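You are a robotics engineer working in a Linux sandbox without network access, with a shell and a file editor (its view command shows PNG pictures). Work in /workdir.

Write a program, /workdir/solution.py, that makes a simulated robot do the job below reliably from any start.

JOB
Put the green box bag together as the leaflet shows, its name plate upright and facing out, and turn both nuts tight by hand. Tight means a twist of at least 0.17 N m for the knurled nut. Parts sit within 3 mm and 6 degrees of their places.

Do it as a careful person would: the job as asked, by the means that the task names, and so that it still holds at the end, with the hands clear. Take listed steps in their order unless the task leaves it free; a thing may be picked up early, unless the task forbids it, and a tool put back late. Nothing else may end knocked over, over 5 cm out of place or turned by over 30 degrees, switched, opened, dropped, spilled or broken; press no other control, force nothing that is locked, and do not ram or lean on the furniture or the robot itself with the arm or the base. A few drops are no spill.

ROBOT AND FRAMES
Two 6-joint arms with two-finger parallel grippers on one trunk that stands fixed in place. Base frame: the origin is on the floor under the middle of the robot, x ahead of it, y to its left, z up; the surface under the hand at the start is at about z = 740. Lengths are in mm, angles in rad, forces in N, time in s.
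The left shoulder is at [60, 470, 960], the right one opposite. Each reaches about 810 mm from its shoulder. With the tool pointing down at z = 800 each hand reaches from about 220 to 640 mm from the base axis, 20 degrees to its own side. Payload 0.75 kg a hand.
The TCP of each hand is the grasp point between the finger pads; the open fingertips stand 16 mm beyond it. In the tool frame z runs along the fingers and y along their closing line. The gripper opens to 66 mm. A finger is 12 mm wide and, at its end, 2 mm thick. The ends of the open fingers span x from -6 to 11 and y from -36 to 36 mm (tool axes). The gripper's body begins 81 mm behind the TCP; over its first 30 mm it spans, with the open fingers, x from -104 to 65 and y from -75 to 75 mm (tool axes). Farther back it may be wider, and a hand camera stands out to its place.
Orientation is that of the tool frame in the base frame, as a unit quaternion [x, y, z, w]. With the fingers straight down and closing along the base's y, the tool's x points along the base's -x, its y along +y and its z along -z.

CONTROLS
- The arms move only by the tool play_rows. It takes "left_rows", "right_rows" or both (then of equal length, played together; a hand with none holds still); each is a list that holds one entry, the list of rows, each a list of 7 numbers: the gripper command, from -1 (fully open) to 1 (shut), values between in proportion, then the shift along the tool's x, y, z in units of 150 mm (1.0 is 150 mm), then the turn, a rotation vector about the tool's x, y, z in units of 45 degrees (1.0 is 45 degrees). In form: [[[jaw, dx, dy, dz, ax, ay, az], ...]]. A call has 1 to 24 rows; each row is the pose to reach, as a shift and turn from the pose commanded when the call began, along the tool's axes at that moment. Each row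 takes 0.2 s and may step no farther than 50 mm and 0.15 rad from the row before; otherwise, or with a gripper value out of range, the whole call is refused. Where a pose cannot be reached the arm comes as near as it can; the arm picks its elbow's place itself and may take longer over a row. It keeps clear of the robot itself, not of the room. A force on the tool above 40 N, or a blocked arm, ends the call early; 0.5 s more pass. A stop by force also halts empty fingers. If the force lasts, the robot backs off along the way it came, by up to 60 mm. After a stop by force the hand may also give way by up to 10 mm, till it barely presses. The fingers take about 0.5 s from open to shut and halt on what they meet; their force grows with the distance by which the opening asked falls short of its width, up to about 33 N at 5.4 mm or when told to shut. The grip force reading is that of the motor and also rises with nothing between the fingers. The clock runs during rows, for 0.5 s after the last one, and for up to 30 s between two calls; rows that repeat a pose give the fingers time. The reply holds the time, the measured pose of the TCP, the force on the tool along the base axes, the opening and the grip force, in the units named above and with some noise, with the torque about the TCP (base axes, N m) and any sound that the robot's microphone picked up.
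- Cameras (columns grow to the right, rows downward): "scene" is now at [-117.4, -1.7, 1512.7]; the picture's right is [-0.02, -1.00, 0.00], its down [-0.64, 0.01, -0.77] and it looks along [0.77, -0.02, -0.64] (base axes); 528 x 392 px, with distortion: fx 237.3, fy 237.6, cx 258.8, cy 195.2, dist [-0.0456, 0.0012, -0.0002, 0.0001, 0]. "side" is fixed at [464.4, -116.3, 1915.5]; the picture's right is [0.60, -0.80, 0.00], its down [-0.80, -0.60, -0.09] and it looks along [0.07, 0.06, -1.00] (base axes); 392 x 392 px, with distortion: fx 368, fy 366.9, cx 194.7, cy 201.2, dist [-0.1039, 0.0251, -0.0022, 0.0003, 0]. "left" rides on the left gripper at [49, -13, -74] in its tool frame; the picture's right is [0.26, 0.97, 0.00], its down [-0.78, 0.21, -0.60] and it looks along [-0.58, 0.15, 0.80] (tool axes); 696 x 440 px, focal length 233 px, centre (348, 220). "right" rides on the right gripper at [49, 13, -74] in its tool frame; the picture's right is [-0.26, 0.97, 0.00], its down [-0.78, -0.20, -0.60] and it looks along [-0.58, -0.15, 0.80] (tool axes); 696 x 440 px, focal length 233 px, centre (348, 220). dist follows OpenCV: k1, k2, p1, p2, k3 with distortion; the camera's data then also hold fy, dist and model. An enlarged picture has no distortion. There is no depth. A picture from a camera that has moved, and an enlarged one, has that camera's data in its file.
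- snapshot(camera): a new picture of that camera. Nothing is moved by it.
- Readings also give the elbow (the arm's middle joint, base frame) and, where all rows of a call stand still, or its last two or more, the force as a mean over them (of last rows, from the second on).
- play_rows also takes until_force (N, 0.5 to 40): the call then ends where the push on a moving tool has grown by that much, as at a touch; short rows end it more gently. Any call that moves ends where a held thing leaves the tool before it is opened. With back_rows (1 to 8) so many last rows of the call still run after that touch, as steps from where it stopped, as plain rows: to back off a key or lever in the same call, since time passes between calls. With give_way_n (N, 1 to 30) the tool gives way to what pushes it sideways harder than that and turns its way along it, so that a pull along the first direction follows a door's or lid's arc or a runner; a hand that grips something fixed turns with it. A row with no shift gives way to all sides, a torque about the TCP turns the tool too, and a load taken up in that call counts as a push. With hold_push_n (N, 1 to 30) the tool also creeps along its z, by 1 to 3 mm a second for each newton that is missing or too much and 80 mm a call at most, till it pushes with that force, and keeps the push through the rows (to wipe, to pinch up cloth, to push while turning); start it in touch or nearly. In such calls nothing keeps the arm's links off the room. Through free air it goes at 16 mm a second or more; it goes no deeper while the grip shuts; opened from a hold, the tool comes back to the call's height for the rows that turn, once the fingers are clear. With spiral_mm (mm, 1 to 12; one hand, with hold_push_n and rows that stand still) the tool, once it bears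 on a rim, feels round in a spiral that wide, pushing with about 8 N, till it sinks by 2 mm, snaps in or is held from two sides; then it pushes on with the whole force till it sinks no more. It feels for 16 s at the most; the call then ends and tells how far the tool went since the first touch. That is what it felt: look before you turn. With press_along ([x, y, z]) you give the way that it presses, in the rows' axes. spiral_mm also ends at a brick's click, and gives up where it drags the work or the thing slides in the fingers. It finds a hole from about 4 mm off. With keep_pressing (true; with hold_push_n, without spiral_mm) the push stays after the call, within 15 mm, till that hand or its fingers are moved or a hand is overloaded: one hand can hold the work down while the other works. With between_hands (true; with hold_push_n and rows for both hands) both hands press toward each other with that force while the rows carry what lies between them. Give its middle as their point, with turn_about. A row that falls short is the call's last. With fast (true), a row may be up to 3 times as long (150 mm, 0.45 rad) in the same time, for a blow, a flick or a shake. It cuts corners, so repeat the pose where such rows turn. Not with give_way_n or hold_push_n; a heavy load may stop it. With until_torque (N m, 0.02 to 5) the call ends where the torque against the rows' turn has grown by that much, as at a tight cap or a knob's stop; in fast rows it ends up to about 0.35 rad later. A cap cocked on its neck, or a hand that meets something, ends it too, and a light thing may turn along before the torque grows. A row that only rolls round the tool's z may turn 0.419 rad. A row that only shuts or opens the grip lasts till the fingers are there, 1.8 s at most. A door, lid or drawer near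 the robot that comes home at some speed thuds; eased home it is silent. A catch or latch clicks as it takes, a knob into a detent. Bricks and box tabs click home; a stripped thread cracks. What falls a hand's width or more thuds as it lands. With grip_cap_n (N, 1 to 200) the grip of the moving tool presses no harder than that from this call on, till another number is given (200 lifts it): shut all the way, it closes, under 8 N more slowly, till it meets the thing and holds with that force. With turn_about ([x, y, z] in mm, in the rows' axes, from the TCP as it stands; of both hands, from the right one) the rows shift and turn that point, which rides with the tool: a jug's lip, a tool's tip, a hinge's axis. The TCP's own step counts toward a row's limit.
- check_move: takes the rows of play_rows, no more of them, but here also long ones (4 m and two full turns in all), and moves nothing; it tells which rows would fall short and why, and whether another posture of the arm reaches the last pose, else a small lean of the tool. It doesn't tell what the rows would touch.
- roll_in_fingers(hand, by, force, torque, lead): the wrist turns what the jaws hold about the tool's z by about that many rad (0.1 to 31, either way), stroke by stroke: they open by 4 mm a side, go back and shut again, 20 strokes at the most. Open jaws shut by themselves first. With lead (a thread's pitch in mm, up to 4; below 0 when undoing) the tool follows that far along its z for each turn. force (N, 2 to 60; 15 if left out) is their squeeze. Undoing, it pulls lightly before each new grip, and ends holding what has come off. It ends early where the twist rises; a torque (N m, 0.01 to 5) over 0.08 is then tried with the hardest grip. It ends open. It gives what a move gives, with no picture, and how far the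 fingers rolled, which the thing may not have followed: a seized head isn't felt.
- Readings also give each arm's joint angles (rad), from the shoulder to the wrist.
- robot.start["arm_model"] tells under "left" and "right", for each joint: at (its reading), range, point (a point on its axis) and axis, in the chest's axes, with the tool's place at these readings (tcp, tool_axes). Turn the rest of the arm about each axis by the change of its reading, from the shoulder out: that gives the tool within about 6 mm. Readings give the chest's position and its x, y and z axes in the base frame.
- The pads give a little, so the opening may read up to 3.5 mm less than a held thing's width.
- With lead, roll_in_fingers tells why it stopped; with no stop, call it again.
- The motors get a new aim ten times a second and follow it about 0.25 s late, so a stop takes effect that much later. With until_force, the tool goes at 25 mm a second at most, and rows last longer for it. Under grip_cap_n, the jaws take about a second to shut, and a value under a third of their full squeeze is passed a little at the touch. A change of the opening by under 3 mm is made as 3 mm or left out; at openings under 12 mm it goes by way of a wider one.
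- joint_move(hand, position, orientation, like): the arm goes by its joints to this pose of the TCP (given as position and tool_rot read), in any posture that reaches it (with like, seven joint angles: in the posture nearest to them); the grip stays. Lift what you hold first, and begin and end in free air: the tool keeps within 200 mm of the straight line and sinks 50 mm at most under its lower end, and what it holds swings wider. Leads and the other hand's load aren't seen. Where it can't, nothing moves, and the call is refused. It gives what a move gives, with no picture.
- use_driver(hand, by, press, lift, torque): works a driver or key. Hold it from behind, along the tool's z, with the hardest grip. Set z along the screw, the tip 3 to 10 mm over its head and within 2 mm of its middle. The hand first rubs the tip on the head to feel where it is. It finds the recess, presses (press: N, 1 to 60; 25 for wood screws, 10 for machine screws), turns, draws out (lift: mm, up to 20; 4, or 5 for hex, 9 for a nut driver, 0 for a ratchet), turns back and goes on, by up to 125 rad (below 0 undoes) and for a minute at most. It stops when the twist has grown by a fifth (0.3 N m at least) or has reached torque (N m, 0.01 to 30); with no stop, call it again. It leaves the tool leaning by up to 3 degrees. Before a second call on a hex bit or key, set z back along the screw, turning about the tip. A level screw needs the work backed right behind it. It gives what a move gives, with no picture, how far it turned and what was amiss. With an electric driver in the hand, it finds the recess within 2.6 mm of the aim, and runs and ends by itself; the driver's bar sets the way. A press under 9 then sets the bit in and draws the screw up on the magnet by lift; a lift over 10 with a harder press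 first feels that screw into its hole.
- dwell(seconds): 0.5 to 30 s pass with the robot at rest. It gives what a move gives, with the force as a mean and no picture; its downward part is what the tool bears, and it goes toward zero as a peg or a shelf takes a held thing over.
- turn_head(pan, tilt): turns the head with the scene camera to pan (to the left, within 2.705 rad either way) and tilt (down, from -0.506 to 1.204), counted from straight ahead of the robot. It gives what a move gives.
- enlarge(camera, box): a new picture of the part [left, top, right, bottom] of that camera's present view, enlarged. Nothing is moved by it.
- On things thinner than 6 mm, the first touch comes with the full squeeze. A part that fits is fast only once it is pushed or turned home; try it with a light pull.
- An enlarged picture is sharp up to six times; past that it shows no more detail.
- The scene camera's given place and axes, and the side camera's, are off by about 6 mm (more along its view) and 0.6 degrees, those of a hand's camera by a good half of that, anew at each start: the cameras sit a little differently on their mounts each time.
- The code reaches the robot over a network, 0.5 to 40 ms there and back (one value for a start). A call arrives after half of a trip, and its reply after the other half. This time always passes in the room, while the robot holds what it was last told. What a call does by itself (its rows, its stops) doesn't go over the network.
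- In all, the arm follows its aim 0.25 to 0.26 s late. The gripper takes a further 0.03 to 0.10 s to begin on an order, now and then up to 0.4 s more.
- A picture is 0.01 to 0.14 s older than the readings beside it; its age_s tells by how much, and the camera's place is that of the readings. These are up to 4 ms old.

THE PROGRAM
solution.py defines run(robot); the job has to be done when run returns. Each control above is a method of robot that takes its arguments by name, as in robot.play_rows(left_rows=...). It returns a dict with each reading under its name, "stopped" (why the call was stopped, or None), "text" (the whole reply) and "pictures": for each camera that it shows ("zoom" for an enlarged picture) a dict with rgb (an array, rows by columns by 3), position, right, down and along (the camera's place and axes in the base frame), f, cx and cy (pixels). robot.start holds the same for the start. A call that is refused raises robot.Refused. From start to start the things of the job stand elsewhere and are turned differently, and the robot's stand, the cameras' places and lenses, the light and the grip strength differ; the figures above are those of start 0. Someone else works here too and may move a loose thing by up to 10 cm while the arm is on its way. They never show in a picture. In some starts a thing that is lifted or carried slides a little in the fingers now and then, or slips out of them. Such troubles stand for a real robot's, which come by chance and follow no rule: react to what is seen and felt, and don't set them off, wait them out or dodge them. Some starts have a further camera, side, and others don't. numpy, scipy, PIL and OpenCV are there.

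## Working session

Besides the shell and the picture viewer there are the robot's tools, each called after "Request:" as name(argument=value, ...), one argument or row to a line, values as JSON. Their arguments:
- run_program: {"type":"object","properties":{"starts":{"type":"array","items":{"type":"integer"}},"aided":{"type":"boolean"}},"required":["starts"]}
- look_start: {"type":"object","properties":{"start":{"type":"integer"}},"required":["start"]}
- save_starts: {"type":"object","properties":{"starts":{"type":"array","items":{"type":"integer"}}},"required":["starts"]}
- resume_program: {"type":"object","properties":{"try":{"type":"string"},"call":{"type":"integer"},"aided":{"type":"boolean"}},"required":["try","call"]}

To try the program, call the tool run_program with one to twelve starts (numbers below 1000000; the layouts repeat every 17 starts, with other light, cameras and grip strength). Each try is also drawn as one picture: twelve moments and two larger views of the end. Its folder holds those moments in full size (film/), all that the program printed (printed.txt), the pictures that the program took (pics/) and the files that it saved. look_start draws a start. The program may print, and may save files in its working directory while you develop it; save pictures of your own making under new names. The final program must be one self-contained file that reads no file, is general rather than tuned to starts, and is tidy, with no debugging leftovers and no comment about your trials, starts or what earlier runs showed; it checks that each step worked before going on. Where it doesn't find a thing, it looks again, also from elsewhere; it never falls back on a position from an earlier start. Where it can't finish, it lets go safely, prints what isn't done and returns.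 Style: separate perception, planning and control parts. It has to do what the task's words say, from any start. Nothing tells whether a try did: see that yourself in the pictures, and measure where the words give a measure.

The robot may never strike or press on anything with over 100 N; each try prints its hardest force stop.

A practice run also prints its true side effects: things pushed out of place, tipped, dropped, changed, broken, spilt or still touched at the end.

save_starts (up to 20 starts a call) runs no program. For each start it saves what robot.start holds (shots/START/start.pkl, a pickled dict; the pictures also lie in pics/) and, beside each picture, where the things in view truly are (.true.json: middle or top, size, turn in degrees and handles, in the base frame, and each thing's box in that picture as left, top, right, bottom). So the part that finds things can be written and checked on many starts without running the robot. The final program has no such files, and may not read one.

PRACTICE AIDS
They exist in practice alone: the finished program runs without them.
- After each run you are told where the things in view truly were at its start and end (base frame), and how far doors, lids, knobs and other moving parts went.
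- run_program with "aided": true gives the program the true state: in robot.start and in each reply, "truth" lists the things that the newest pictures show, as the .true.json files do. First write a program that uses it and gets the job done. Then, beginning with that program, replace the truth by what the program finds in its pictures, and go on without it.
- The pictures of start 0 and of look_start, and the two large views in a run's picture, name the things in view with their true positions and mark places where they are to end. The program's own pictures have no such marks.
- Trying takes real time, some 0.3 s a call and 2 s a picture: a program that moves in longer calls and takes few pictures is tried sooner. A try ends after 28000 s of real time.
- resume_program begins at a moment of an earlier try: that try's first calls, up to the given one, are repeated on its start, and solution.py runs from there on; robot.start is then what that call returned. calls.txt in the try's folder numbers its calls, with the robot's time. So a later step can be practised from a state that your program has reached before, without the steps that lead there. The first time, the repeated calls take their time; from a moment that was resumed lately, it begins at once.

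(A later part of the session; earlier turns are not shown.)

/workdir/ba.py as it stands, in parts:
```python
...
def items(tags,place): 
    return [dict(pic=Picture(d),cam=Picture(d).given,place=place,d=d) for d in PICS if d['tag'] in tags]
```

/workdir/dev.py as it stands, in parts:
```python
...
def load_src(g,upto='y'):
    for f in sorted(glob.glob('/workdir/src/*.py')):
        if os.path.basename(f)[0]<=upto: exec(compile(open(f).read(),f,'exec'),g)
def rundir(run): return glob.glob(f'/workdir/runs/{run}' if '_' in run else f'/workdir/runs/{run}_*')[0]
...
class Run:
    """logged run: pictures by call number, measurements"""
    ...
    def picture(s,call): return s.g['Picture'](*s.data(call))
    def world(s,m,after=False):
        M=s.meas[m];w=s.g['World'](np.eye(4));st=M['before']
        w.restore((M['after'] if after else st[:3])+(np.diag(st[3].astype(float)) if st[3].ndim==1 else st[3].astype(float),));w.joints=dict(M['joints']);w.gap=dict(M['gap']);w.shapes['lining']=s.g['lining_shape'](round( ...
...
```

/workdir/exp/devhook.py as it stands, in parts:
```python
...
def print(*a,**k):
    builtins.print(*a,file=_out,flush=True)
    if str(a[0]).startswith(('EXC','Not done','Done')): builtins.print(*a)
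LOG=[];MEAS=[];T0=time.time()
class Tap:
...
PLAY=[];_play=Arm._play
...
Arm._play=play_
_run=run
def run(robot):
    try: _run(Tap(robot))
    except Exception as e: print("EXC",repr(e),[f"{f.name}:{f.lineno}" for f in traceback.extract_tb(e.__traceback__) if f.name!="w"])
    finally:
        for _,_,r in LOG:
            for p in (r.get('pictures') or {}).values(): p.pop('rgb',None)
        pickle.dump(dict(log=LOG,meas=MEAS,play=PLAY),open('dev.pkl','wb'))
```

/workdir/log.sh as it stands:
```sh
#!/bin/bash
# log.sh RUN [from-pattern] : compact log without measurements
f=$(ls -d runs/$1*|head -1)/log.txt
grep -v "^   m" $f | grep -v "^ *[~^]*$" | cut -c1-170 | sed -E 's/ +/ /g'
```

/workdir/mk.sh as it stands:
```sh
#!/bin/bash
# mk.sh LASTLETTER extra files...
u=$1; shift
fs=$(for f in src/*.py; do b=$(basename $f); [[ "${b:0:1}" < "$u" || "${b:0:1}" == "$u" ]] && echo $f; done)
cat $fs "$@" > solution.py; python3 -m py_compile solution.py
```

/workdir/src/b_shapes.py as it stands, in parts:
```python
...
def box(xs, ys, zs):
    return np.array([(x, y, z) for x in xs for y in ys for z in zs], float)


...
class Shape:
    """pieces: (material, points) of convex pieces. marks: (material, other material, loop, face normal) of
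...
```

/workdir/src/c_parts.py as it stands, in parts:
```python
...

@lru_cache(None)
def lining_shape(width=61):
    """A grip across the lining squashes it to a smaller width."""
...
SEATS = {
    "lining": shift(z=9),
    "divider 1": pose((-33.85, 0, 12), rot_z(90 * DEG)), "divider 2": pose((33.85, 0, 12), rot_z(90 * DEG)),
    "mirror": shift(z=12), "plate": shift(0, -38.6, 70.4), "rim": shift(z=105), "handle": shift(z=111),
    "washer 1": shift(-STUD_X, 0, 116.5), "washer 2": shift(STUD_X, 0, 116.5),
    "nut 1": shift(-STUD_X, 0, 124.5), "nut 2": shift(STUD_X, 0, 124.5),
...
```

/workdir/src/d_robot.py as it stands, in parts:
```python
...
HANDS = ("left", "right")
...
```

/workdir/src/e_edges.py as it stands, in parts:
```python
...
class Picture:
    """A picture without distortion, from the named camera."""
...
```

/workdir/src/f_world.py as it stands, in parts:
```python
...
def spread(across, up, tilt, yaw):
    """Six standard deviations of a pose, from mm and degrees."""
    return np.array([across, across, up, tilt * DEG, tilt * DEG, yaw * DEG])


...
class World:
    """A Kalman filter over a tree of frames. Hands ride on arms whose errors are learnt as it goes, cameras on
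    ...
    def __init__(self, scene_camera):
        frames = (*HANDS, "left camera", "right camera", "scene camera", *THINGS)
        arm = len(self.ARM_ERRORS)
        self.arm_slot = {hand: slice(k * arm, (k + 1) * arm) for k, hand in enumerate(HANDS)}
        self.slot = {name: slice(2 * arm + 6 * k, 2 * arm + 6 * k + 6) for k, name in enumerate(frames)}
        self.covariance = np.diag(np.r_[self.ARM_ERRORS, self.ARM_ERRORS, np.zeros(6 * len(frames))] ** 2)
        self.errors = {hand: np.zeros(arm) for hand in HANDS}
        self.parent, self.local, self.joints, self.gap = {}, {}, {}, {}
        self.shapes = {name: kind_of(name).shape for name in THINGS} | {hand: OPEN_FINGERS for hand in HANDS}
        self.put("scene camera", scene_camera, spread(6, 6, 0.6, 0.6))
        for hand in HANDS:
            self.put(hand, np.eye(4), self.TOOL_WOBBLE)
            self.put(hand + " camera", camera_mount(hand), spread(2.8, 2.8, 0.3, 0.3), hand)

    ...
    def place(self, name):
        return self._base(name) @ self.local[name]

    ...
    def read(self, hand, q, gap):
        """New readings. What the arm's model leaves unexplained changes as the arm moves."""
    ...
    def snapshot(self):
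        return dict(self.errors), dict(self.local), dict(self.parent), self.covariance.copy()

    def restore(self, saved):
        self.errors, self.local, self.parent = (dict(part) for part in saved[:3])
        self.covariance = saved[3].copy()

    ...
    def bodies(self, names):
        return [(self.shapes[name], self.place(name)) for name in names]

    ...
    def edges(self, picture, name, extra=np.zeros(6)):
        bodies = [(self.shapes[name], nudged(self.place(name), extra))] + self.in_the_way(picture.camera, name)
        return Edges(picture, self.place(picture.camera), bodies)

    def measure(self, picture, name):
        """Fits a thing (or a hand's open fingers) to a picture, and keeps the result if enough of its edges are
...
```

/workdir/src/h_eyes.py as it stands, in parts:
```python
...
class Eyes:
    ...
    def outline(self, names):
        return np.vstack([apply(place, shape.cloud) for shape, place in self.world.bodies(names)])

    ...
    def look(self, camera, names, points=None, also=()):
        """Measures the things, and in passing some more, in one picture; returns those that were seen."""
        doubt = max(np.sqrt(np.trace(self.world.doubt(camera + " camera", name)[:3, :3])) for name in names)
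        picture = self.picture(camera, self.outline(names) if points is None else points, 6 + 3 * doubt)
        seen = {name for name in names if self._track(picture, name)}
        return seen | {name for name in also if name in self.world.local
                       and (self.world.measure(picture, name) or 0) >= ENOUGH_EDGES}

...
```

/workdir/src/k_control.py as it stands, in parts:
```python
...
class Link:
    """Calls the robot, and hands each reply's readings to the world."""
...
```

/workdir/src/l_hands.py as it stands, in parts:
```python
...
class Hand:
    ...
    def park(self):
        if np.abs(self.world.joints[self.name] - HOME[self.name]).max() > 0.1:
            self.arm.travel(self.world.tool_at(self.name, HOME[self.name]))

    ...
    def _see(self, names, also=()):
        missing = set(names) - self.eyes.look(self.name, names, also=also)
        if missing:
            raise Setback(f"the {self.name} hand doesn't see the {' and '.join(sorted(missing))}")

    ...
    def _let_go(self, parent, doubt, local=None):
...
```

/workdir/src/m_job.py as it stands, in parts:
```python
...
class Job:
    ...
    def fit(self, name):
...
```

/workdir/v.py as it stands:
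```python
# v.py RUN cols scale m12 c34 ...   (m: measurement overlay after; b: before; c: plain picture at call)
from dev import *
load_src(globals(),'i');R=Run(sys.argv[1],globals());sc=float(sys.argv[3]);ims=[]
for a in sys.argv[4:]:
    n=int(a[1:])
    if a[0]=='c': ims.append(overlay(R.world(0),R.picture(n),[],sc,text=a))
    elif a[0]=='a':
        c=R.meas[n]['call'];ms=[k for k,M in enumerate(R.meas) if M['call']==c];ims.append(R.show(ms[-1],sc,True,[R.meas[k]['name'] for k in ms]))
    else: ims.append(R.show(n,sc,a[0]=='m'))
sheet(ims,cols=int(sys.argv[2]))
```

```bash
cd /workdir && ./log.sh 017 | tail -60; tail -12 runs/017*/log.txt; ls runs/017*; cat dev.py
```

```text
== survey c2-31 11s () t=54 clock 51.7 
 settle c36-42 0s True miss [0.58 0.2 ] sag [ 0. 19. 8. -3. -4. -0.]
 take c31-47 0s nut 2 right lean 5 gap 22.8 off [ 1.08 -0.01 -0.43 0.15 -0.01 -0.04]
 settle c49-50 0s True miss [0.35 0.66] sag [ 2. 17. 5. -3. 0. 1.]
 set_down c47-55 0s 
 settle c62-64 0s True miss [0.4 0.88] sag [ 1. 19. 7. -1. -0. 3.]
 take c57-68 0s bag right lean 0 gap 27.9 off [-0.72 -0. -0.76 0. -0.07 0. ]
 settle c69-71 0s True miss [1.47 1.1 ] sag [ 1. 22. 9. -4. 1. 3.]
 set_down c68-76 0s 
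== bring_bag c31-78 5s () t=147 clock 153.1 
 settle c83-88 0s True miss [0.97 1.26] sag [-1. 23. 9. 1. 1. -2.]
 settle c89-92 0s True miss [0.26 0.75] sag [-1. 23. 9. -0. 1. -1.]
 take c78-96 1s lining left lean 15 gap 50.3 off [ 1.04 -0.45 2.25 0.51 -0.14 -0.17]
 settle c99-106 0s True miss [0.23 0.77] sag [ 2. 21. 10. -5. 4. -1.]
sinks lining 1.7 [1.51 2.49]
sinks lining 1.4 [2.71 1.82]
sinks lining 1.4 [2.79 1.74]
engage lining [77.3 78.6 74.8 76.2] 96
sinks lining -1.1 [1.28 1.52]
sinks lining 1.7 [2.74 2.44]
sinks lining 1.5 [2.59 2.19]
 insert c96-120 2s 
== fit c78-122 3s ('lining',) t=238 clock 240.1 [-0.18 0.43 -0.9 -0.3 0.2 0.02]
 settle c127-130 0s True miss [0.93 0.6 ] sag [ 1. 16. 7. -3. -3. 0.]
 settle c131-132 0s True miss [0.66 0.41] sag [ 1. 17. 6. -4. -2. 0.]
 take c122-136 0s divider 1 left lean 0 gap 10.2 off [ 0.6 0.31 -0.46 -0.02 0.3 -0.19]
 settle c139-140 0s True miss [0.37 0.62] sag [ 2. 17. 9. -3. -3. -0.]
sinks divider 1 -3.0 [1.85 3.18]
sinks divider 1 -0.4 [0.69 0.61]
engage divider 1 [77.2 77.2 77.1 77.1] 93
sinks divider 1 -0.2 [0.69 0.19]
sinks divider 1 0.0 [0.81 0.08]
sinks divider 1 -0.5 [0.74 0.59]
sinks divider 1 0.1 [0.26 0.21]
 insert c136-155 2s 
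== fit c122-157 2s ('divider 1',) t=307 clock 304.9 [-0.64 0.06 -1.94 -0.06 0.23 -0.02]
 settle c162-167 0s True miss [0.46 0.77] sag [ 1. 19. 4. -0. 1. 3.]
 take c157-172 0s divider 2 left lean 0 gap 10.2 off [ 0.42 0.28 -0.86 -0.03 0.19 -0.22]
 settle c175-180 0s True miss [0.19 0.47] sag [ 2. 25. 6. -2. 0. 1.]
sinks divider 2 0.6 [1.45 0.7 ]
sinks divider 2 -0.5 [1.53 0.6 ]
engage divider 2 [77.2 77.1 77.2 77.2] 93
sinks divider 2 -0.7 [0.21 0.81]
sinks divider 2 0.8 [0.28 0.94]
sinks divider 2 0.4 [0.58 0.54]
sinks divider 2 2.0 [0.92 2.07]
 insert c172-195 2s 
== fit c157-197 2s ('divider 2',) t=382 clock 380.9 [ 0.01 0.17 -1.82 -0.01 0.3 0.23]
 settle c202-204 0s True miss [0.15 0.57] sag [ 0. 21. 4. -2. 1. 1.]
 take c197-209 1s mirror left lean 0 gap 4.1 off [ 0.8 0.31 -1.04 -0.23 0.2 -0.31]
 settle c212-217 0s True miss [0.6 0.35] sag [ 1. 27. 2. -3. 7. -0.]
 settle c219-227 0s True miss [0.5 0.78] sag [ 1. 28. 2. -4. 8. 1.]
sinks mirror 1.2 [1.08 1.2 ]
sinks mirror 1.1 [1.63 1.35]
engage mirror [75.3 75.3 75.7 75.7] 90
sinks mirror 3.2 [1.82 3.51]
sinks mirror 1.4 [1.13 1.62]
sinks mirror 2.4 [1.77 2.7 ]
EXC Setback("the left hand doesn't see the mirror") ['run:1881', 'run:1830', 'run:1826', 'fit:1812', 'insert:1716', '_see:1567']
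   m176 c232 scene f1400 mirror 0.90 0.3 -0.3 -0.1 -0.1 -0.1 0.0
   m177 c233 left f399 bag 0.92 -0.2 0.4 0.1 0.1 0.0 0.0
   m178 c233 left f399 divider 1 0.62 0.0 -0.1 -0.1 -0.0 0.0 -0.0
   m179 c233 left f399 divider 2 0.68 -0.1 -0.2 0.2 -0.1 0.0 0.0
   m180 c233 left f399 mirror 0.88 -0.1 -0.1 0.1 -0.1 0.0 -0.1
engage mirror [75.3 75.3 75.7 75.7] 90
sinks mirror 3.2 [1.82 3.51]
sinks mirror 1.4 [1.13 1.62]
sinks mirror 2.4 [1.77 2.7 ]
   m181 c240 left f597 mirror 0.44 0.0 0.0 0.0 0.0 0.0 0.0
   m182 c240 left f597 bag 0.98 -0.6 -0.0 0.0 0.0 0.1 -0.0
EXC Setback("the left hand doesn't see the mirror") ['run:1881', 'run:1830', 'run:1826', 'fit:1812', 'insert:1716', '_see:1567']
calls.txt
dev.pkl
film
film.png
log.txt
pics
printed.txt
solution.py
import glob,json,pickle,sys,time,os
import numpy as np, cv2
from PIL import Image
np.set_printoptions(precision=2,suppress=True,linewidth=170)
def load_src(g,upto='y'):
    for f in sorted(glob.glob('/workdir/src/*.py')):
        if os.path.basename(f)[0]<=upto: exec(compile(open(f).read(),f,'exec'),g)
def rundir(run): return glob.glob(f'/workdir/runs/{run}' if '_' in run else f'/workdir/runs/{run}_*')[0]
def picdata(run,n):
    f=n if isinstance(n,str) else glob.glob(rundir(run)+f'/pics/{n:03d}_*.png')[0]
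    d=json.load(open(f[:-4]+'.json'));d['rgb']=np.array(Image.open(f).convert('RGB'));return d
def dots(im,px,col,scale,r=1.0):
    for p in px: cv2.circle(im,tuple(int(round(v*16)) for v in np.clip((p+.5)*scale-.5,-999,9999)),int(16*r),col,-1,cv2.LINE_AA,4)
def overlay(world,picture,names,scale=1.5,rot=True,text=''):
    im=cv2.resize(np.clip(picture.smooth,0,255).astype(np.uint8),None,fx=scale,fy=scale,interpolation=cv2.INTER_CUBIC)
    for n in names:
        if n not in world.local: continue
        e=world.edges(picture,n)
        if not len(e): continue
        s,x=e.profiles(4);good=(s*np.exp(-.5*(x/1.4)**2)).max(1)>0.15
        dots(im,e.pixels[good],(0,255,255),scale);dots(im,e.pixels[~good],(255,0,255),scale)
    if rot and picture.camera!='scene camera': im=np.ascontiguousarray(im[::-1,::-1])
    cv2.putText(im,text,(4,14),0,.5,(255,255,0),1)
    return im
def sheet(ims,out='/workdir/pics/m.png',cols=2):
    w=max(i.shape[1] for i in ims);h=max(i.shape[0] for i in ims)
    M=np.zeros((h*((len(ims)+cols-1)//cols),w*cols,3),np.uint8)
    for k,i in enumerate(ims): M[k//cols*h:k//cols*h+i.shape[0],k%cols*w:k%cols*w+i.shape[1]]=i
    Image.fromarray(M).save(out)
def layout(s):
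    T={}
    for f in glob.glob(f'/workdir/shots/{s%17}/pics/*.true.json'):
        for t in json.load(open(f))['things']: T[(t['name'],tuple(t['centre']))]=t
    return list(T.values())
class Run:
    """logged run: pictures by call number, measurements"""
    def __init__(s,run,g):
        s.dir=rundir(run);s.g=g;d=pickle.load(open(s.dir+'/dev.pkl','rb'));s.log=d['log'];s.meas=d['meas']
        s.calls=[k for k,(n,a,r) in enumerate(s.log) if n in('snapshot','enlarge')]
        s.files=[f for f in sorted(glob.glob(s.dir+'/pics/*.png'),key=lambda f:int(os.path.basename(f).split('_')[0])) if not os.path.basename(f).startswith('000_')]
    def data(s,call):
        call=max(c for c in s.calls if c<=call);n,a,r=s.log[call];d=dict(list(r['pictures'].values())[0])
        d['rgb']=np.array(Image.open(s.files[s.calls.index(call)]).convert('RGB'));return a['camera'],d
    def picture(s,call): return s.g['Picture'](*s.data(call))
    def world(s,m,after=False):
        M=s.meas[m];w=s.g['World'](np.eye(4));st=M['before']
        w.restore((M['after'] if after else st[:3])+(np.diag(st[3].astype(float)) if st[3].ndim==1 else st[3].astype(float),));w.joints=dict(M['joints']);w.gap=dict(M['gap']);w.shapes['lining']=s.g['lining_shape'](round(M.get('lw',61),1));return w
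    def show(s,m,scale=1.0,after=True,names=None):
        M=s.meas[m];return overlay(s.world(m,after),s.picture(M['call']),names or [M['name']],scale,text=f"m{m} c{M['call']} {M['name']} {M['share']}"[:34])
```

View /workdir/start0/pics/000_scene.png

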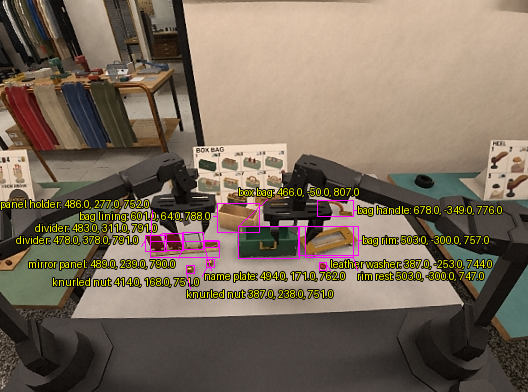

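```bash
cd /workdir && python3 v.py 017 2 1.1 m181 c240 a180 a176
```

```text
(no output)
```

View /workdir/pics/m.png

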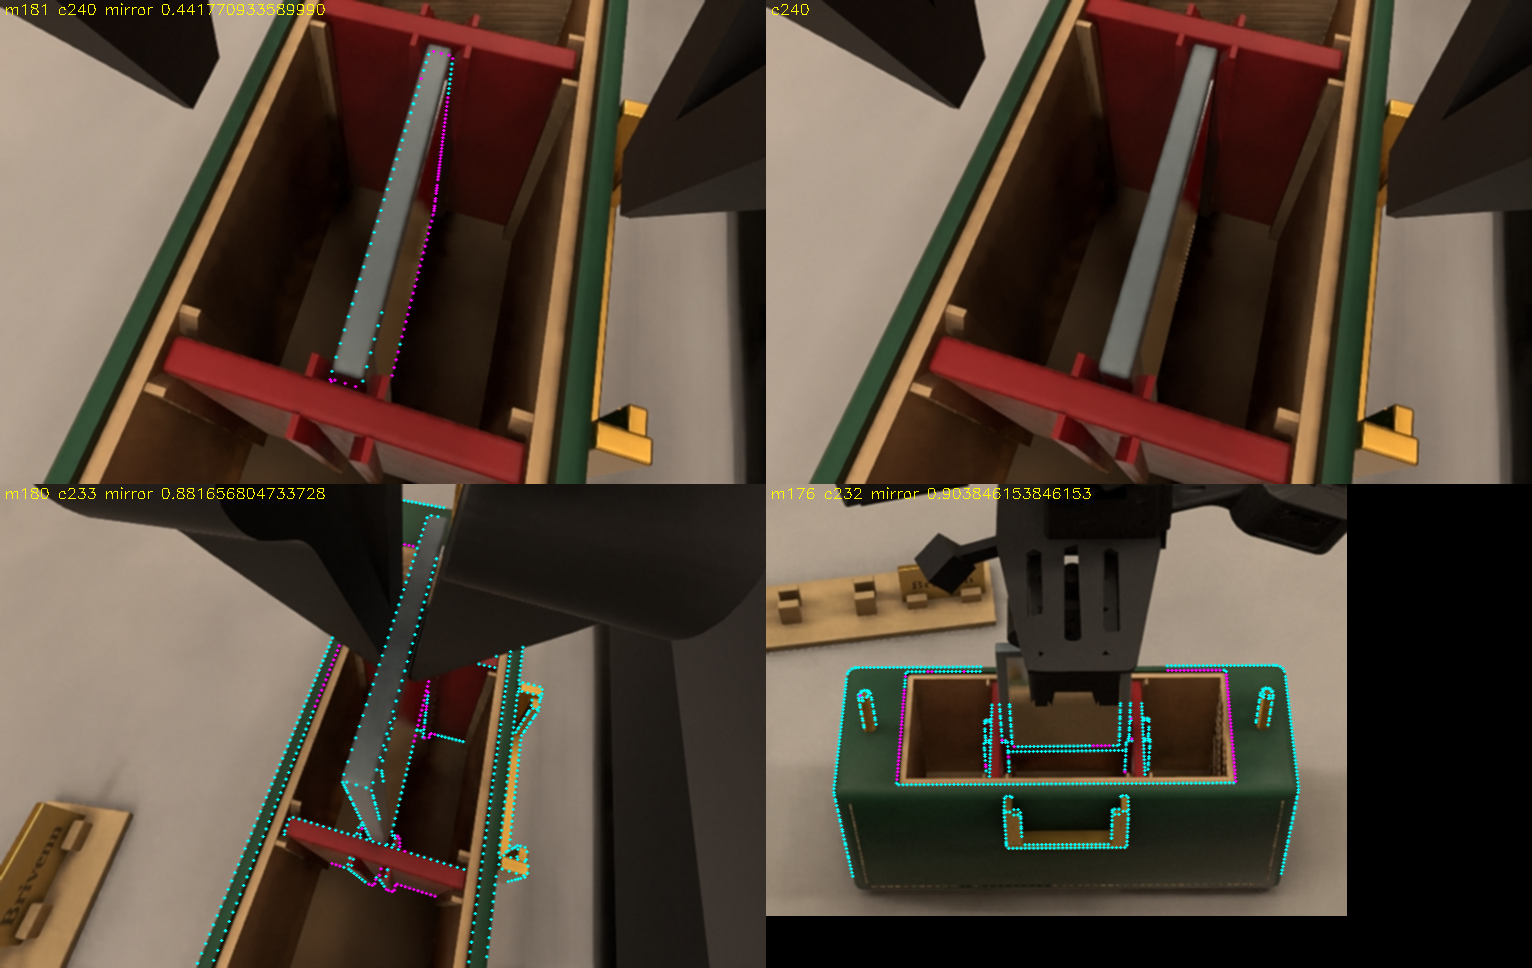

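```bash
cd /workdir && python3 - <<'E'
import re
def sub(f,a,b):
    s=open(f).read(); assert s.count(a)==1,(f,a,s.count(a)); open(f,'w').write(s.replace(a,b))
sub('src/c_parts.py','''@lru_cache(None)
def lining_shape''','''# Too little light gets this deep into the bag to show any edges.
SHADE = Shape([("black", box((-79, 79), (-30, 30), (10, 82)))], grain=50)


@lru_cache(None)
def lining_shape''')
sub('src/f_world.py','''        for hand in HANDS:
            tool = self.place(hand)
            if name != hand:''','''        if "bag" in self.local:
            bodies.append((SHADE, self.place("bag")))
        for hand in HANDS:
            tool = self.place(hand)
            if name != hand:''')
E
cat > ed.py <<'E'
def sub(f,a,b):
    f=f if '/' in f else __import__('glob').glob(f'/workdir/src/{f}*')[0]
    s=open(f).read(); assert s.count(a)==1,(f,a,s.count(a)); open(f,'w').write(s.replace(a,b))
E
head -5 runs/017*/calls.txt | cut -c1-150; tail -3 runs/017*/calls.txt | cut -c1-150
python3 - <<'E'
from ed import sub
sub('exp/devhook.py','''_run=run
def run(robot):
    try: _run(Tap(robot))''','''STATES=[];RESUME=None
_fit=Job.fit
def fit_(job,name):
    w=job.world
    STATES.append(dict(call=Tap.N,tag=name,snap=w.snapshot(),joints=dict(w.joints),gap=dict(w.gap),
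        arms={h:(x.arm.command,x.arm.opening,x.arm.sag,x.arm.side) for h,x in job.hands.items()},
        whole={c:{k:v for k,v in p.__dict__.items() if k!='smooth'} for c,p in job.eyes.whole.items()}))
    return _fit(job,name)
Job.fit=fit_
def resumed(robot):
    S=RESUME;Tap.N=S['call'];LOG.extend([('none',{},{})]*S['call'])
    job=Job.__new__(Job);w=job.world=World(np.eye(4));w.restore(S['snap']);w.joints=dict(S['joints']);w.gap=dict(S['gap'])
    job.link=Link(robot,w);e=job.eyes=Eyes.__new__(Eyes);e.link,e.world,e.whole=job.link,w,{}
    for c,d in S['whole'].items(): e.whole[c]=Picture.__new__(Picture);e.whole[c].__dict__.update(d)
    job.hands={h:Hand(job.link,w,e,h) for h in HANDS}
    for h,x in job.hands.items(): x.arm.command,x.arm.opening,x.arm.sag,x.arm.side=S['arms'][h]
    names=list(SEATS)
    for n in names[names.index(S['tag']):names.index(S['until'])+1]: job.fit(n)
_run=run
def run(robot):
    try: (resumed if RESUME else _run)(Tap(robot))''')
sub('exp/devhook.py','play=PLAY)','play=PLAY,states=STATES)')
E
cat > res.py <<'E'
# res.py RUN tag [until]: builds a solution that resumes there
import sys,pickle,base64,zlib,subprocess
from dev import rundir
d=pickle.load(open(rundir(sys.argv[1])+'/dev.pkl','rb'))
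S=[s for s in d['states'] if s['tag']==sys.argv[2]][0];S['until']=sys.argv[3] if len(sys.argv)>3 else 'nut 2'
open('exp/resume.py','w').write('import zlib,base64\nRESUME=pickle.loads(zlib.decompress(base64.b64decode(%r)))\n'%base64.b64encode(zlib.compress(pickle.dumps(S))))
subprocess.run('./mk.sh m exp/devhook.py exp/resume.py',shell=True);print(rundir(sys.argv[1]),'call',S['call'])
E
python3 - <<'E'
from dev import *
load_src(globals(),'i');R=Run('017',globals())
for m in (181,178,179,180,176):
    w=R.world(m);M=R.meas[m];print(M['name'],M['share'],w.measure(R.picture(M['call']),M['name']))
E
./mk.sh m exp/devhook.py
```

```text
1 1.1 s turn_head
2 1.1 s snapshot
3 3.5 s joint_move
4 6.0 s joint_move
5 6.0 s enlarge
238 457.1 s play_rows
239 458.6 s play_rows
240 458.6 s enlarge
mirror 0.4417709335899903 0.9564270152505446
divider 1 0.6187335092348284 0.9220779220779219
divider 2 0.6753246753246753 None
mirror 0.881656804733728 0.912109375
mirror 0.9038461538461539 0.78
```

Request:
run_program(
  starts=[3,5],
)

```text
start 3: the program ran to its end; ended at 555 s after 297 calls; force stops 0; side effects: none; picture: runs/018_start3/film.png
truly, at the start (base frame, mm): bag lining middle [599.0, 172.0, 788.0], turned 144.0 degrees; divider middle [393.0, 278.0, 791.0], turned -83.0 degrees; divider middle [401.0, 211.0, 791.0], turned -83.0 degrees; mirror panel middle [410.0, 140.0, 790.0], turned -83.0 degrees; name plate middle [419.0, 72.0, 762.0], turned -83.0 degrees; bag rim middle [416.0, -352.0, 757.0], turned -104.0 degrees; bag handle middle [563.0, -286.0, 776.0], turned -86.0 degrees; leather washer middle [622.0, -232.0, 744.0], turned 41.0 degrees; leather washer middle [319.0, -195.0, 744.0], turned 73.0 degrees; knurled nut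 middle [263.0, -13.0, 751.0], turned 49.0 degrees; knurled nut middle [317.0, 200.0, 751.0], turned 123.0 degrees; box bag middle [466.0, -100.0, 807.0], turned -90.0 degrees; panel holder middle [406.0, 177.0, 752.0], turned -83.0 degrees; rim rest middle [416.0, -352.0, 747.0], turned -104.0 degrees
truly, at the end (base frame, mm): bag lining middle [269.0, -2.0, 797.0], turned 91.0 degrees; divider middle [269.0, 32.0, 798.0], turned 1.0 degrees; divider middle [270.0, -36.0, 798.0], turned 1.0 degrees; mirror panel middle [269.0, -3.0, 797.0], turned -89.0 degrees; name plate middle [232.0, -2.0, 826.0], turned -89.0 degrees; bag rim middle [416.0, -352.0, 757.0], turned -104.0 degrees; bag handle middle [563.0, -286.0, 776.0], turned -86.0 degrees; leather washer middle [622.0, -232.0, 744.0], turned 41.0 degrees; leather washer middle [319.0, -195.0, 744.0], turned 73.0 degrees; knurled nut middle [331.0, -287.0, 751.0], turned -9.0 degrees; knurled nut middle [317.0, 200.0, 751.0], turned 123.0 degrees; box bag middle [266.0, -2.0, 807.0], turned -89.0 degrees; panel holder middle [404.0, 177.0, 752.0], turned -83.0 degrees; rim rest middle [416.0, -352.0, 747.0], turned -104.0 degrees
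EXC Setback("the left hand doesn't see the plate") ['run:1905', 'run:1836', 'run:1832', 'fit_:1892', 'fit:1818', 'insert:1722', '_see:1573']

start 5: the program ran to its end; ended at 445 s after 241 calls; force stops 0; side effects: none; picture: runs/018_start5/film.png
truly, at the start (base frame, mm): bag lining middle [608.0, 251.0, 788.0], turned 93.0 degrees; divider middle [469.0, 488.0, 791.0], turned -82.0 degrees; divider middle [478.0, 421.0, 791.0], turned -82.0 degrees; mirror panel middle [488.0, 350.0, 790.0], turned -82.0 degrees; name plate middle [497.0, 282.0, 762.0], turned -82.0 degrees; bag rim middle [485.0, -254.0, 757.0], turned -107.0 degrees; bag handle middle [618.0, -158.0, 776.0], turned -79.0 degrees; leather washer middle [685.0, -225.0, 744.0], turned -77.0 degrees; leather washer middle [557.0, -4.0, 744.0], turned -163.0 degrees; knurled nut middle [481.0, 215.0, 751.0], turned 162.0 degrees; knurled nut middle [328.0, 242.0, 751.0], turned -159.0 degrees; box bag middle [466.0, 50.0, 807.0], turned -90.0 degrees; panel holder middle [483.0, 387.0, 752.0], turned -82.0 degrees
truly, at the end (base frame, mm): bag lining middle [268.0, 11.0, 797.0], turned -89.0 degrees; divider middle [268.0, 46.0, 798.0], turned 1.0 degrees; divider middle [270.0, -23.0, 798.0], turned 1.0 degrees; mirror panel middle [268.0, 11.0, 797.0], turned -89.0 degrees; name plate middle [229.0, 11.0, 826.0], turned -89.0 degrees; bag rim middle [485.0, -254.0, 757.0], turned -107.0 degrees; bag handle middle [618.0, -158.0, 776.0], turned -79.0 degrees; leather washer middle [685.0, -225.0, 744.0], turned -77.0 degrees; leather washer middle [557.0, -4.0, 744.0], turned -163.0 degrees; knurled nut middle [481.0, 215.0, 751.0], turned 162.0 degrees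; knurled nut middle [328.0, 242.0, 751.0], turned -159.0 degrees; box bag middle [264.0, 12.0, 807.0], turned -89.0 degrees; rim rest middle [485.0, -254.0, 747.0], turned -107.0 degrees
EXC Setback("the left hand doesn't see the plate") ['run:1905', 'run:1836', 'run:1832', 'fit_:1892', 'fit:1818', 'insert:1722', '_see:1573']
```

```bash
cd /workdir && for s in 3 5; do ./log.sh 018_start$s | tail -14; tail -16 runs/018_start$s/log.txt | grep "^   m"; done
```

```text
== fit c195-246 4s ('mirror',) t=445 clock 466.8 [-0.05 -0.16 -0.65 0.18 -0.06 0.2 ]
 settle c251-253 0s True miss [0.69 1.07] sag [-0. 20. 13. -2. -3. 4.]
 take c246-258 0s plate left lean 0 gap 3.1 off [ 1.25 -0.08 0.12 0.43 0.43 -0.22]
 settle c261-264 0s True miss [0.69 0.38] sag [ 1. 23. 5. -3. 6. -0.]
sinks plate 2.2 [2.06 2.42]
sinks plate 5.3 [3.56 5.67]
 settle c272-276 0s True miss [0.77 0.5 ] sag [ 1. 24. 7. 1. 3. -0.]
 settle c278-279 0s True miss [0.57 0.43] sag [ 1. 24. 7. -0. 4. -1.]
 settle c281-285 0s True miss [0.64 0.55] sag [-0. 25. 4. 0. -0. 1.]
sinks plate -1.4 [1.29 1.68]
sinks plate -0.1 [1.68 0.11]
engage plate [17.4 17.3 17.2 17.1] 32.3
sinks plate -0.3 [0.21 0.33]
EXC Setback("the left hand doesn't see the plate") ['run:1905', 'run:1836', 'run:1832', 'fit_:1892', 'fit:1818', 'insert:1722', '_see:1573']
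   m244 c286 scene f1394 plate 1.00 0.5 -2.0 -0.0 -4.2 -0.2 -0.2
   m245 c287 left f526 bag 0.96 0.1 0.2 -0.4 -0.0 -0.0 -0.0
   m246 c287 left f526 plate 0.84 -0.2 -0.5 0.6 -0.1 -0.3 -0.2
   m247 c291 scene f1394 bag 0.96 1.7 -0.1 -0.0 0.0 -0.0 0.6
   m248 c291 scene f1394 plate 0.97 -0.1 -0.3 0.0 -0.5 0.2 0.1
   m249 c292 left f440 bag 0.95 0.0 0.3 -0.2 0.0 -0.0 -0.1
   m250 c292 left f440 plate 0.75 -0.2 -0.3 0.2 -0.7 0.1 0.7
   m251 c292 left f440 plate 0.73 -0.2 -0.6 -0.0 -1.3 0.1 0.8
   m252 c292 left f440 plate 0.75 -1.3 -0.7 0.4 -1.3 2.6 1.1
   m253 c297 left f763 plate 0.46 0.0 0.0 0.0 0.0 0.0 0.0
   m254 c297 left f763 bag 0.79 -0.3 0.2 -0.1 0.0 0.0 0.1
engage mirror [73.9 73.9 73.7 73.7] 90
sinks mirror 1.1 [1.73 1.36]
sinks mirror 0.7 [1.55 0.89]
sinks mirror 1.5 [2.14 1.83]
 insert c184-207 2s 
== fit c172-209 3s ('mirror',) t=377 clock 391.5 [ 0.39 0.38 0.74 -0.24 0.31 0.16]
 settle c214-216 0s True miss [0.34 0.51] sag [ 1. 17. 7. -1. -0. 0.]
 take c209-221 0s plate left lean 0 gap 2.9 off [ 0.05 -0.17 -0.21 0.33 0.08 0.2 ]
 settle c224-229 0s True miss [0.55 0.43] sag [ 1. 23. 4. -1. 6. 3.]
sinks plate -0.6 [0.58 0.64]
sinks plate 1.8 [3.26 2. ]
engage plate [18. 18. 18.4 18.4] 32.3
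sinks plate 0.2 [0.3 0.3]
EXC Setback("the left hand doesn't see the plate") ['run:1905', 'run:1836', 'run:1832', 'fit_:1892', 'fit:1818', 'insert:1722', '_see:1573']
   m173 c230 scene f1396 bag 0.95 0.0 -0.0 0.0 0.0 -0.0 0.0
   m174 c231 left f442 bag 0.96 0.1 0.2 -0.2 0.1 -0.0 0.0
   m175 c231 left f442 plate 0.76 0.0 0.0 -0.3 -0.0 -0.0 -0.1
   m176 c231 left f442 plate 0.78 0.1 0.1 -0.9 -0.1 -0.1 -0.3
   m177 c231 left f442 plate 0.76 0.3 0.3 -2.3 -0.3 -0.0 -0.2
   m178 c235 scene f1392 bag 0.92 3.0 0.2 0.0 -0.0 -0.0 0.8
   m179 c236 left f402 bag 0.96 0.2 0.3 0.2 0.1 0.0 -0.0
   m180 c236 left f402 plate 0.98 -0.0 -0.0 -0.2 -0.1 0.1 -0.1
   m181 c241 left f659 plate 0.53 0.0 0.0 0.0 0.0 0.0 0.0
   m182 c241 left f659 bag 0.84 0.0 -0.0 0.0 0.0 -0.0 -0.1
```

```bash
cd /workdir && python3 v.py 018_start3 2 1.0 m253 c297 a244 a252 && cp pics/m.png pics/m1.png && python3 v.py 018_start5 2 1.0 m181 c241 a178 a180
```

```text
(no output)
```

View /workdir/pics/m1.png

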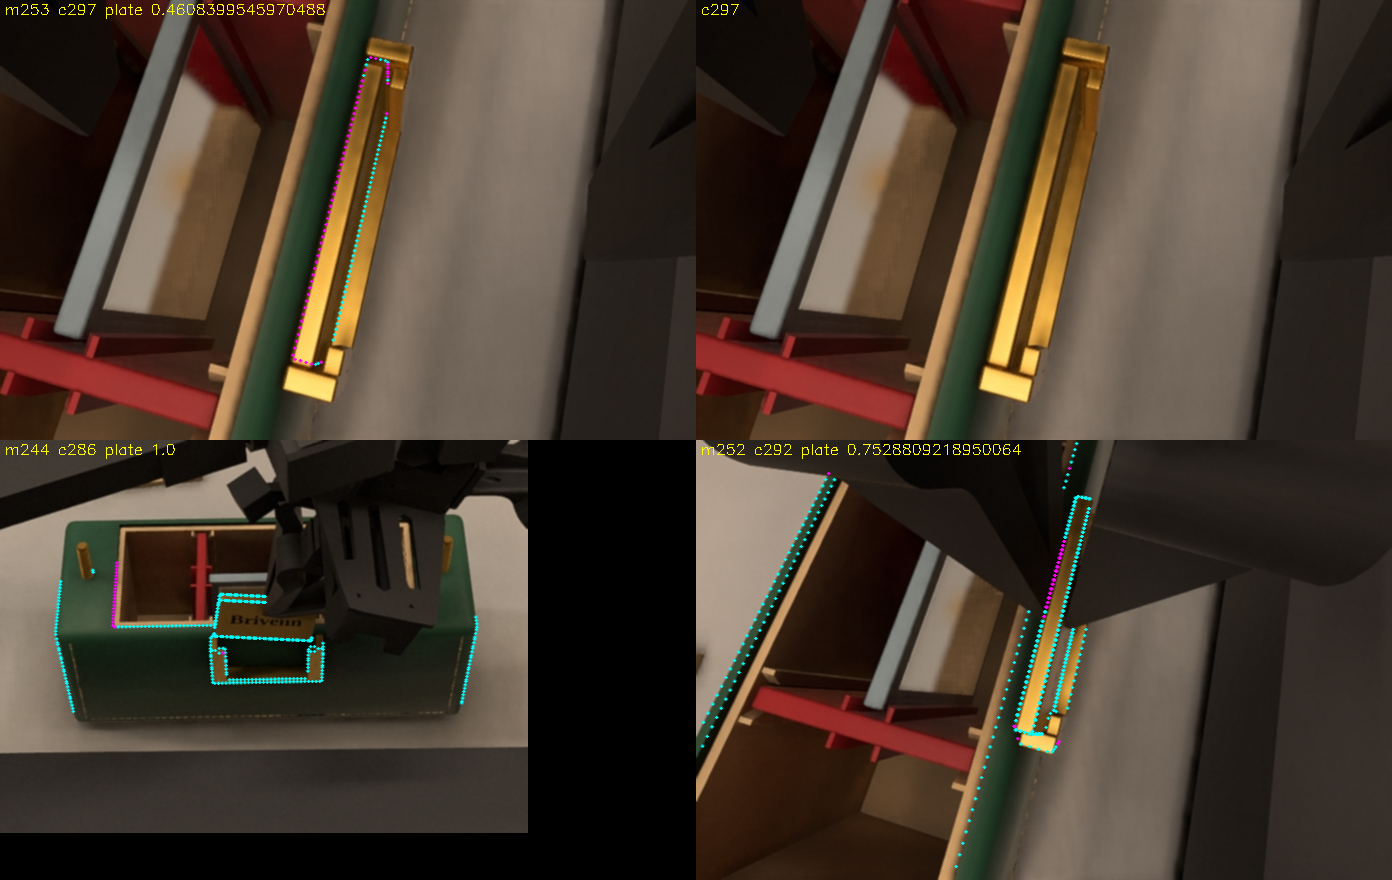

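```bash
cd /workdir && python3 - <<'E'
from ed import sub
sub('l','''        self._let_go("bag", spread(0.5, 1.5, 0.4, 0.4), SEATS[part])
        self._see([part], also=["bag"])''','''        self._let_go("bag", spread(0.7, 1.5, 0.7, 0.5), SEATS[part])''')
sub('l','''        self._let_go("bag", spread(0.3, 3.0, 0.4, 0.1), SEATS[part])
        self._see([part], also=["bag"])''','''        self._let_go("bag", spread(0.3, 3.0, 0.4, 0.1), SEATS[part])''')
sub('m','''        (hand.screw_on if name.startswith("nut") else hand.insert)(carry.goal)
        hand.park()''','''        (hand.screw_on if name.startswith("nut") else hand.insert)(carry.goal)
        seen = self.eyes.look(hand.name, ["bag", name], self.eyes.outline([name]))
        hand.park()
        seen |= self.eyes.look("scene", ["bag", name])
        print("seen", seen)''')
E
python3 res.py 018_start5 plate
```

```text
/workdir/runs/018_start5 call 209
```

Request:
resume_program(
  try="018_start5",
  call=209,
)

```text
start 5: the program ran to its end; ended at 805 s after 220 calls; force stops 0; side effects: none; picture: runs/019_start5/film.png
truly, at the start (base frame, mm): bag lining middle [608.0, 251.0, 788.0], turned 93.0 degrees; divider middle [469.0, 488.0, 791.0], turned -82.0 degrees; divider middle [478.0, 421.0, 791.0], turned -82.0 degrees; mirror panel middle [488.0, 350.0, 790.0], turned -82.0 degrees; name plate middle [497.0, 282.0, 762.0], turned -82.0 degrees; bag rim middle [485.0, -254.0, 757.0], turned -107.0 degrees; bag handle middle [618.0, -158.0, 776.0], turned -79.0 degrees; leather washer middle [685.0, -225.0, 744.0], turned -77.0 degrees; leather washer middle [557.0, -4.0, 744.0], turned -163.0 degrees; knurled nut middle [481.0, 215.0, 751.0], turned 162.0 degrees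; knurled nut middle [328.0, 242.0, 751.0], turned -159.0 degrees; box bag middle [466.0, 50.0, 807.0], turned -90.0 degrees; panel holder middle [483.0, 387.0, 752.0], turned -82.0 degrees
truly, at the end (base frame, mm): bag lining middle [269.0, 13.0, 797.0], turned -89.0 degrees; divider middle [268.0, 47.0, 798.0], turned 1.0 degrees; divider middle [270.0, -22.0, 798.0], turned 1.0 degrees; mirror panel middle [269.0, 12.0, 797.0], turned -89.0 degrees; name plate middle [230.0, 12.0, 826.0], turned -89.0 degrees; bag rim middle [268.0, 14.0, 848.0], turned 91.0 degrees; bag handle middle [268.0, 14.0, 887.0], turned 91.0 degrees; leather washer middle [271.0, -81.0, 861.0], turned 74.0 degrees; leather washer middle [266.0, 108.0, 861.0], turned 86.0 degrees; knurled nut middle [481.0, 215.0, 751.0], turned 162.0 degrees; knurled nut middle [328.0, 242.0, 751.0], turned -159.0 degrees; panel holder middle [481.0, 387.0, 752.0], turned -82.0 degrees; box bag middle [264.0, 13.0, 807.0], turned -89.0 degrees
EXC Setback("the left hand doesn't see the nut 1") ['run:1906', 'resumed:1903', 'fit_:1893', 'fit:1815', 'take:1608', '_see:1573']
```

```bash
cd /workdir; ./log.sh 019 | cut -c1-130; grep "nut" runs/019*/log.txt | grep "^   m"; grep "nut" runs/018_start5/log.txt | grep "^   m"
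```

```text
 settle c214-216 0s True miss [0.58 1.19] sag [ 3. 18. 5. -5. 3. 4.]
 take c209-221 0s plate left lean 0 gap 2.9 off [ 0.94 -0.13 -0.75 0.27 0.23 0.26]
 settle c224-228 0s True miss [0.56 0.58] sag [-0. 25. 2. 0. 8. 1.]
 settle c230-234 0s True miss [0.24 0.99] sag [ 0. 25. 4. 0. 5. 2.]
sinks plate 1.0 [1.5 0.99]
sinks plate 2.5 [2.9 2.81]
engage plate [18.8 18.8 19.2 19.2] 32.3
sinks plate 1.8 [0.65 1.98]
 insert c221-245 1s 
seen {'bag', 'plate'}
== fit c209-249 2s ('plate',) t=450 clock 460.7 [ 0.36 -0.08 -0.24 0.57 0.13 0.06]
 settle c254-256 0s True miss [0.45 0.21] sag [-0. 19. 7. -2. -0. -1.]
 take c249-261 0s rim right lean 0 gap 18.9 off [-0.35 -0.21 -1.37 -0.14 0.04 -0.09]
 settle c265-271 0s True miss [0.24 0.2 ] sag [ 1. 21. 8. -2. 2. -1.]
sinks rim 0.3 [0.69 0.3 ]
engage rim [21.7 21.4 21.6 21.4] 29
sinks rim 1.3 [1.85 1.9 ]
 insert c261-280 2s 
seen {'bag', 'rim'}
== fit c249-284 3s ('rim',) t=520 clock 524.3 [-0.69 -0.69 0.07 0.01 0.01 0.04]
 settle c289-294 0s True miss [0.91 0.2 ] sag [-0. 23. 13. -3. -1. 2.]
 settle c295-297 0s True miss [0.66 1.11] sag [-1. 23. 11. -3. 0. 3.]
 take c284-301 0s handle right lean 15 gap 13.8 off [-1.45 0.45 2.07 -0.21 -1.35 -0.31]
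 settle c304-305 0s True miss [1. 0.71] sag [ 0. 21. 9. -2. 2. 1.]
 set_down c301-310 1s 
 settle c317-323 0s True miss [0.73 0.16] sag [-0. 17. 7. -1. 1. 2.]
 take c312-328 0s handle right lean 0 gap 13.4 off [ 0.08 -1.11 -0.88 0.98 -0.14 -0.29]
 settle c331-336 0s True miss [0.11 0.52] sag [-0. 23. 6. -1. -0. 1.]
 settle c338-341 0s True miss [0.27 1.16] sag [ 1. 21. 8. -2. 1. 1.]
sinks handle -2.2 [1.27 2.34]
engage handle [14.4 14.1 13.6 13.4] 23
sinks handle 0.1 [1.28 0.3 ]
 insert c328-350 2s 
seen {'bag', 'handle'}
== fit c284-354 15s ('handle',) t=676 clock 664.3 [ 0.75 -0.12 0.68 0.62 -0.19 -0.3 ]
 settle c359-364 0s True miss [0.28 0.2 ] sag [ 1. 23. 7. -3. 7. 4.]
 take c354-369 0s washer 1 left lean 35 gap 21.8 off [ 2.12 -0.28 1.95 2.02 0.77 -1.39]
 settle c373-376 0s True miss [0.48 0.07] sag [ 1. 19. 1. -8. 4. 4.]
sinks washer 1 -0.3 [0.61 0.38]
engage washer 1 [9.5 9.3 9.7 9.5] 17.5
sinks washer 1 0.6 [0.67 0.69]
 insert c369-385 1s 
seen {'bag', 'washer 1'}
== fit c354-389 2s ('washer 1',) t=746 clock 727.6 [ 0.3 0.43 0.46 0.12 -0.08 0. ]
 settle c394-399 0s True miss [0.55 1.01] sag [-0. 19. 20. -4. -5. 3.]
 take c389-404 0s washer 2 right lean 25 gap 23.7 off [-3.54 0.15 2.86 0.02 -0.92 -0.02]
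 settle c408-412 0s True miss [0.76 0.63] sag [-1. 16. 10. -3. -2. 1.]
sinks washer 2 -0.4 [0.85 0.45]
engage washer 2 [9.6 9.7 9.7 9.7] 17.5
sinks washer 2 0.6 [0.68 0.69]
 insert c404-421 1s 
seen {'washer 2', 'bag'}
== fit c389-425 2s ('washer 2',) t=825 clock 796.8 [-0.58 0.13 1. 0.18 -0.14 -0. ]
EXC Setback("the left hand doesn't see the nut 1") ['run:1906', 'resumed:1903', 'fit_:1893', 'fit:1815', 'take:1608', '_see:1573']
   m100 c429 left f1156 nut 1 0.54 0.0 0.0 0.0 0.0 0.0 0.0
   m101 c429 left f1156 nut 1 0.53 0.0 0.0 0.0 0.0 0.0 0.0
   m102 c429 left f1156 nut 1 0.53 0.0 0.0 0.0 0.0 0.0 0.0
   m12 c12 scene f1398 nut 1 1.00 -1.2 -0.9 0.0 -0.0 0.0 0.0
   m13 c13 scene f1384 nut 2 1.00 -2.0 -0.5 0.0 0.0 0.0 0.0
```

```bash
cd /workdir && sed -i "s/s.calls=\[k for k,(n,a,r) in enumerate(s.log) if n in('snapshot','enlarge')\]/s.calls=[k for k,(n,a,r) in enumerate(s.log) if n in('snapshot','enlarge')]/" dev.py && ls runs/019_start5/pics | head -5; grep -E "washer|handle" runs/019*/log.txt | grep "^   m" | cut -c1-80 | tail -44; python3 v.py 019 2 1.0 m100 c429 c424 c425
```

```text
254_zoom.json
254_zoom.png
258_zoom.json
258_zoom.png
262_zoom.json
   m40 c288 right f357 handle 0.97 1.8 1.7 -0.9 0.2 -0.1 0.0
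   m41 c295 right f345 handle 0.96 0.4 0.3 -0.1 0.0 0.0 -0.1
   m42 c301 right f323 handle 0.97 0.7 -0.7 -1.3 -0.3 1.2 0.0
   m43 c304 right f332 handle 0.37 0.0 0.0 0.0 0.0 0.0 0.0
   m44 c304 right f332 handle 0.96 0.5 -5.9 -0.8 -4.9 0.7 -0.2
   m45 c310 right f352 handle 0.99 -2.7 -0.7 -0.1 0.1 0.2 -0.4
   m46 c316 right f415 handle 0.96 -0.5 0.2 -0.0 0.0 0.2 0.0
   m47 c324 right f400 handle 0.96 -0.3 0.0 0.1 -0.0 0.1 0.0
   m48 c328 right f372 handle 0.94 -0.3 1.1 -0.5 1.0 0.1 0.3
   m50 c330 scene f1402 handle 0.90 -0.8 -0.6 -0.0 -0.1 -0.2 0.0
   m51 c331 right f381 handle 0.81 -0.0 -0.1 0.3 -0.1 -0.1 -0.0
   m53 c337 scene f1402 handle 0.83 -0.9 -0.4 0.2 -0.2 0.3 -0.2
   m54 c338 right f373 handle 0.80 -0.1 -0.1 0.3 -0.1 -0.0 -0.1
   m56 c342 scene f1402 handle 0.85 0.0 -0.0 0.1 -0.1 0.1 -0.0
   m57 c343 right f373 handle 0.84 -0.1 -0.1 0.2 -0.0 0.0 -0.1
   m59 c345 scene f1394 handle 0.85 -0.1 -0.3 0.4 -0.2 0.2 0.0
   m60 c346 right f356 handle 0.82 -0.1 -0.2 0.2 -0.1 0.1 -0.1
   m62 c351 right f411 handle 0.80 0.3 0.1 -0.1 0.6 0.3 -0.3
   m64 c354 scene f1396 handle 0.86 0.4 -0.2 0.8 0.0 -0.5 -0.0
   m65 c358 left f1050 washer 1 0.97 -1.2 3.1 -0.5 0.2 0.1 0.0
   m66 c365 left f1123 washer 1 0.97 -0.1 0.3 0.0 -0.0 -0.0 0.0
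   m67 c369 left f913 washer 1 0.88 0.7 -1.1 1.0 -1.6 1.9 -0.0
   m69 c372 scene f1396 washer 1 0.92 0.5 -1.3 -0.8 -0.3 -0.2 -0.0
   m71 c373 left f503 washer 1 0.87 -0.1 0.1 0.1 -0.1 0.2 -0.0
   m73 c377 scene f1396 washer 1 0.90 -0.0 -0.1 -0.1 -0.1 0.0 -0.0
   m75 c378 left f532 washer 1 0.88 -0.0 0.0 0.0 -0.1 0.0 0.0
   m77 c380 scene f1398 washer 1 0.91 0.2 -0.2 -0.2 -0.2 -0.2 -0.0
   m79 c381 left f571 washer 1 0.91 -0.1 0.1 0.1 -0.2 -0.0 0.0
   m81 c386 left f873 washer 1 0.93 0.3 0.7 0.7 0.1 -0.0 -0.0
   m83 c389 scene f1394 washer 1 0.89 0.0 -0.2 -0.1 0.0 -0.0 0.0
   m84 c393 right f1172 washer 2 0.97 -0.8 1.7 0.1 0.0 0.1 0.0
   m85 c400 right f1184 washer 2 0.93 0.1 -0.1 0.1 0.0 0.0 0.0
   m86 c404 right f937 washer 2 0.92 -0.0 -0.2 -0.4 -0.1 0.4 0.0
   m88 c407 scene f1398 washer 2 0.90 0.7 -0.1 -0.4 0.1 -0.1 -0.0
   m89 c408 right f622 washer 2 0.99 -0.0 -0.0 0.0 0.0 0.0 -0.0
   m91 c413 scene f1398 washer 2 0.89 0.0 0.3 -0.1 0.1 -0.2 -0.0
   m92 c414 right f526 washer 2 0.99 -0.0 0.0 0.0 0.0 0.0 0.0
   m94 c416 scene f1399 washer 2 0.93 -0.1 0.3 0.0 0.2 -0.0 -0.0
   m95 c417 right f474 washer 2 0.99 0.0 0.1 0.0 0.1 0.0 -0.0
   m97 c422 right f1147 washer 2 0.99 -0.6 0.2 1.2 -0.0 -0.2 0.0
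   m99 c425 scene f1396 washer 2 0.91 -0.2 0.0 -0.0 0.2 0.1 0.0
```

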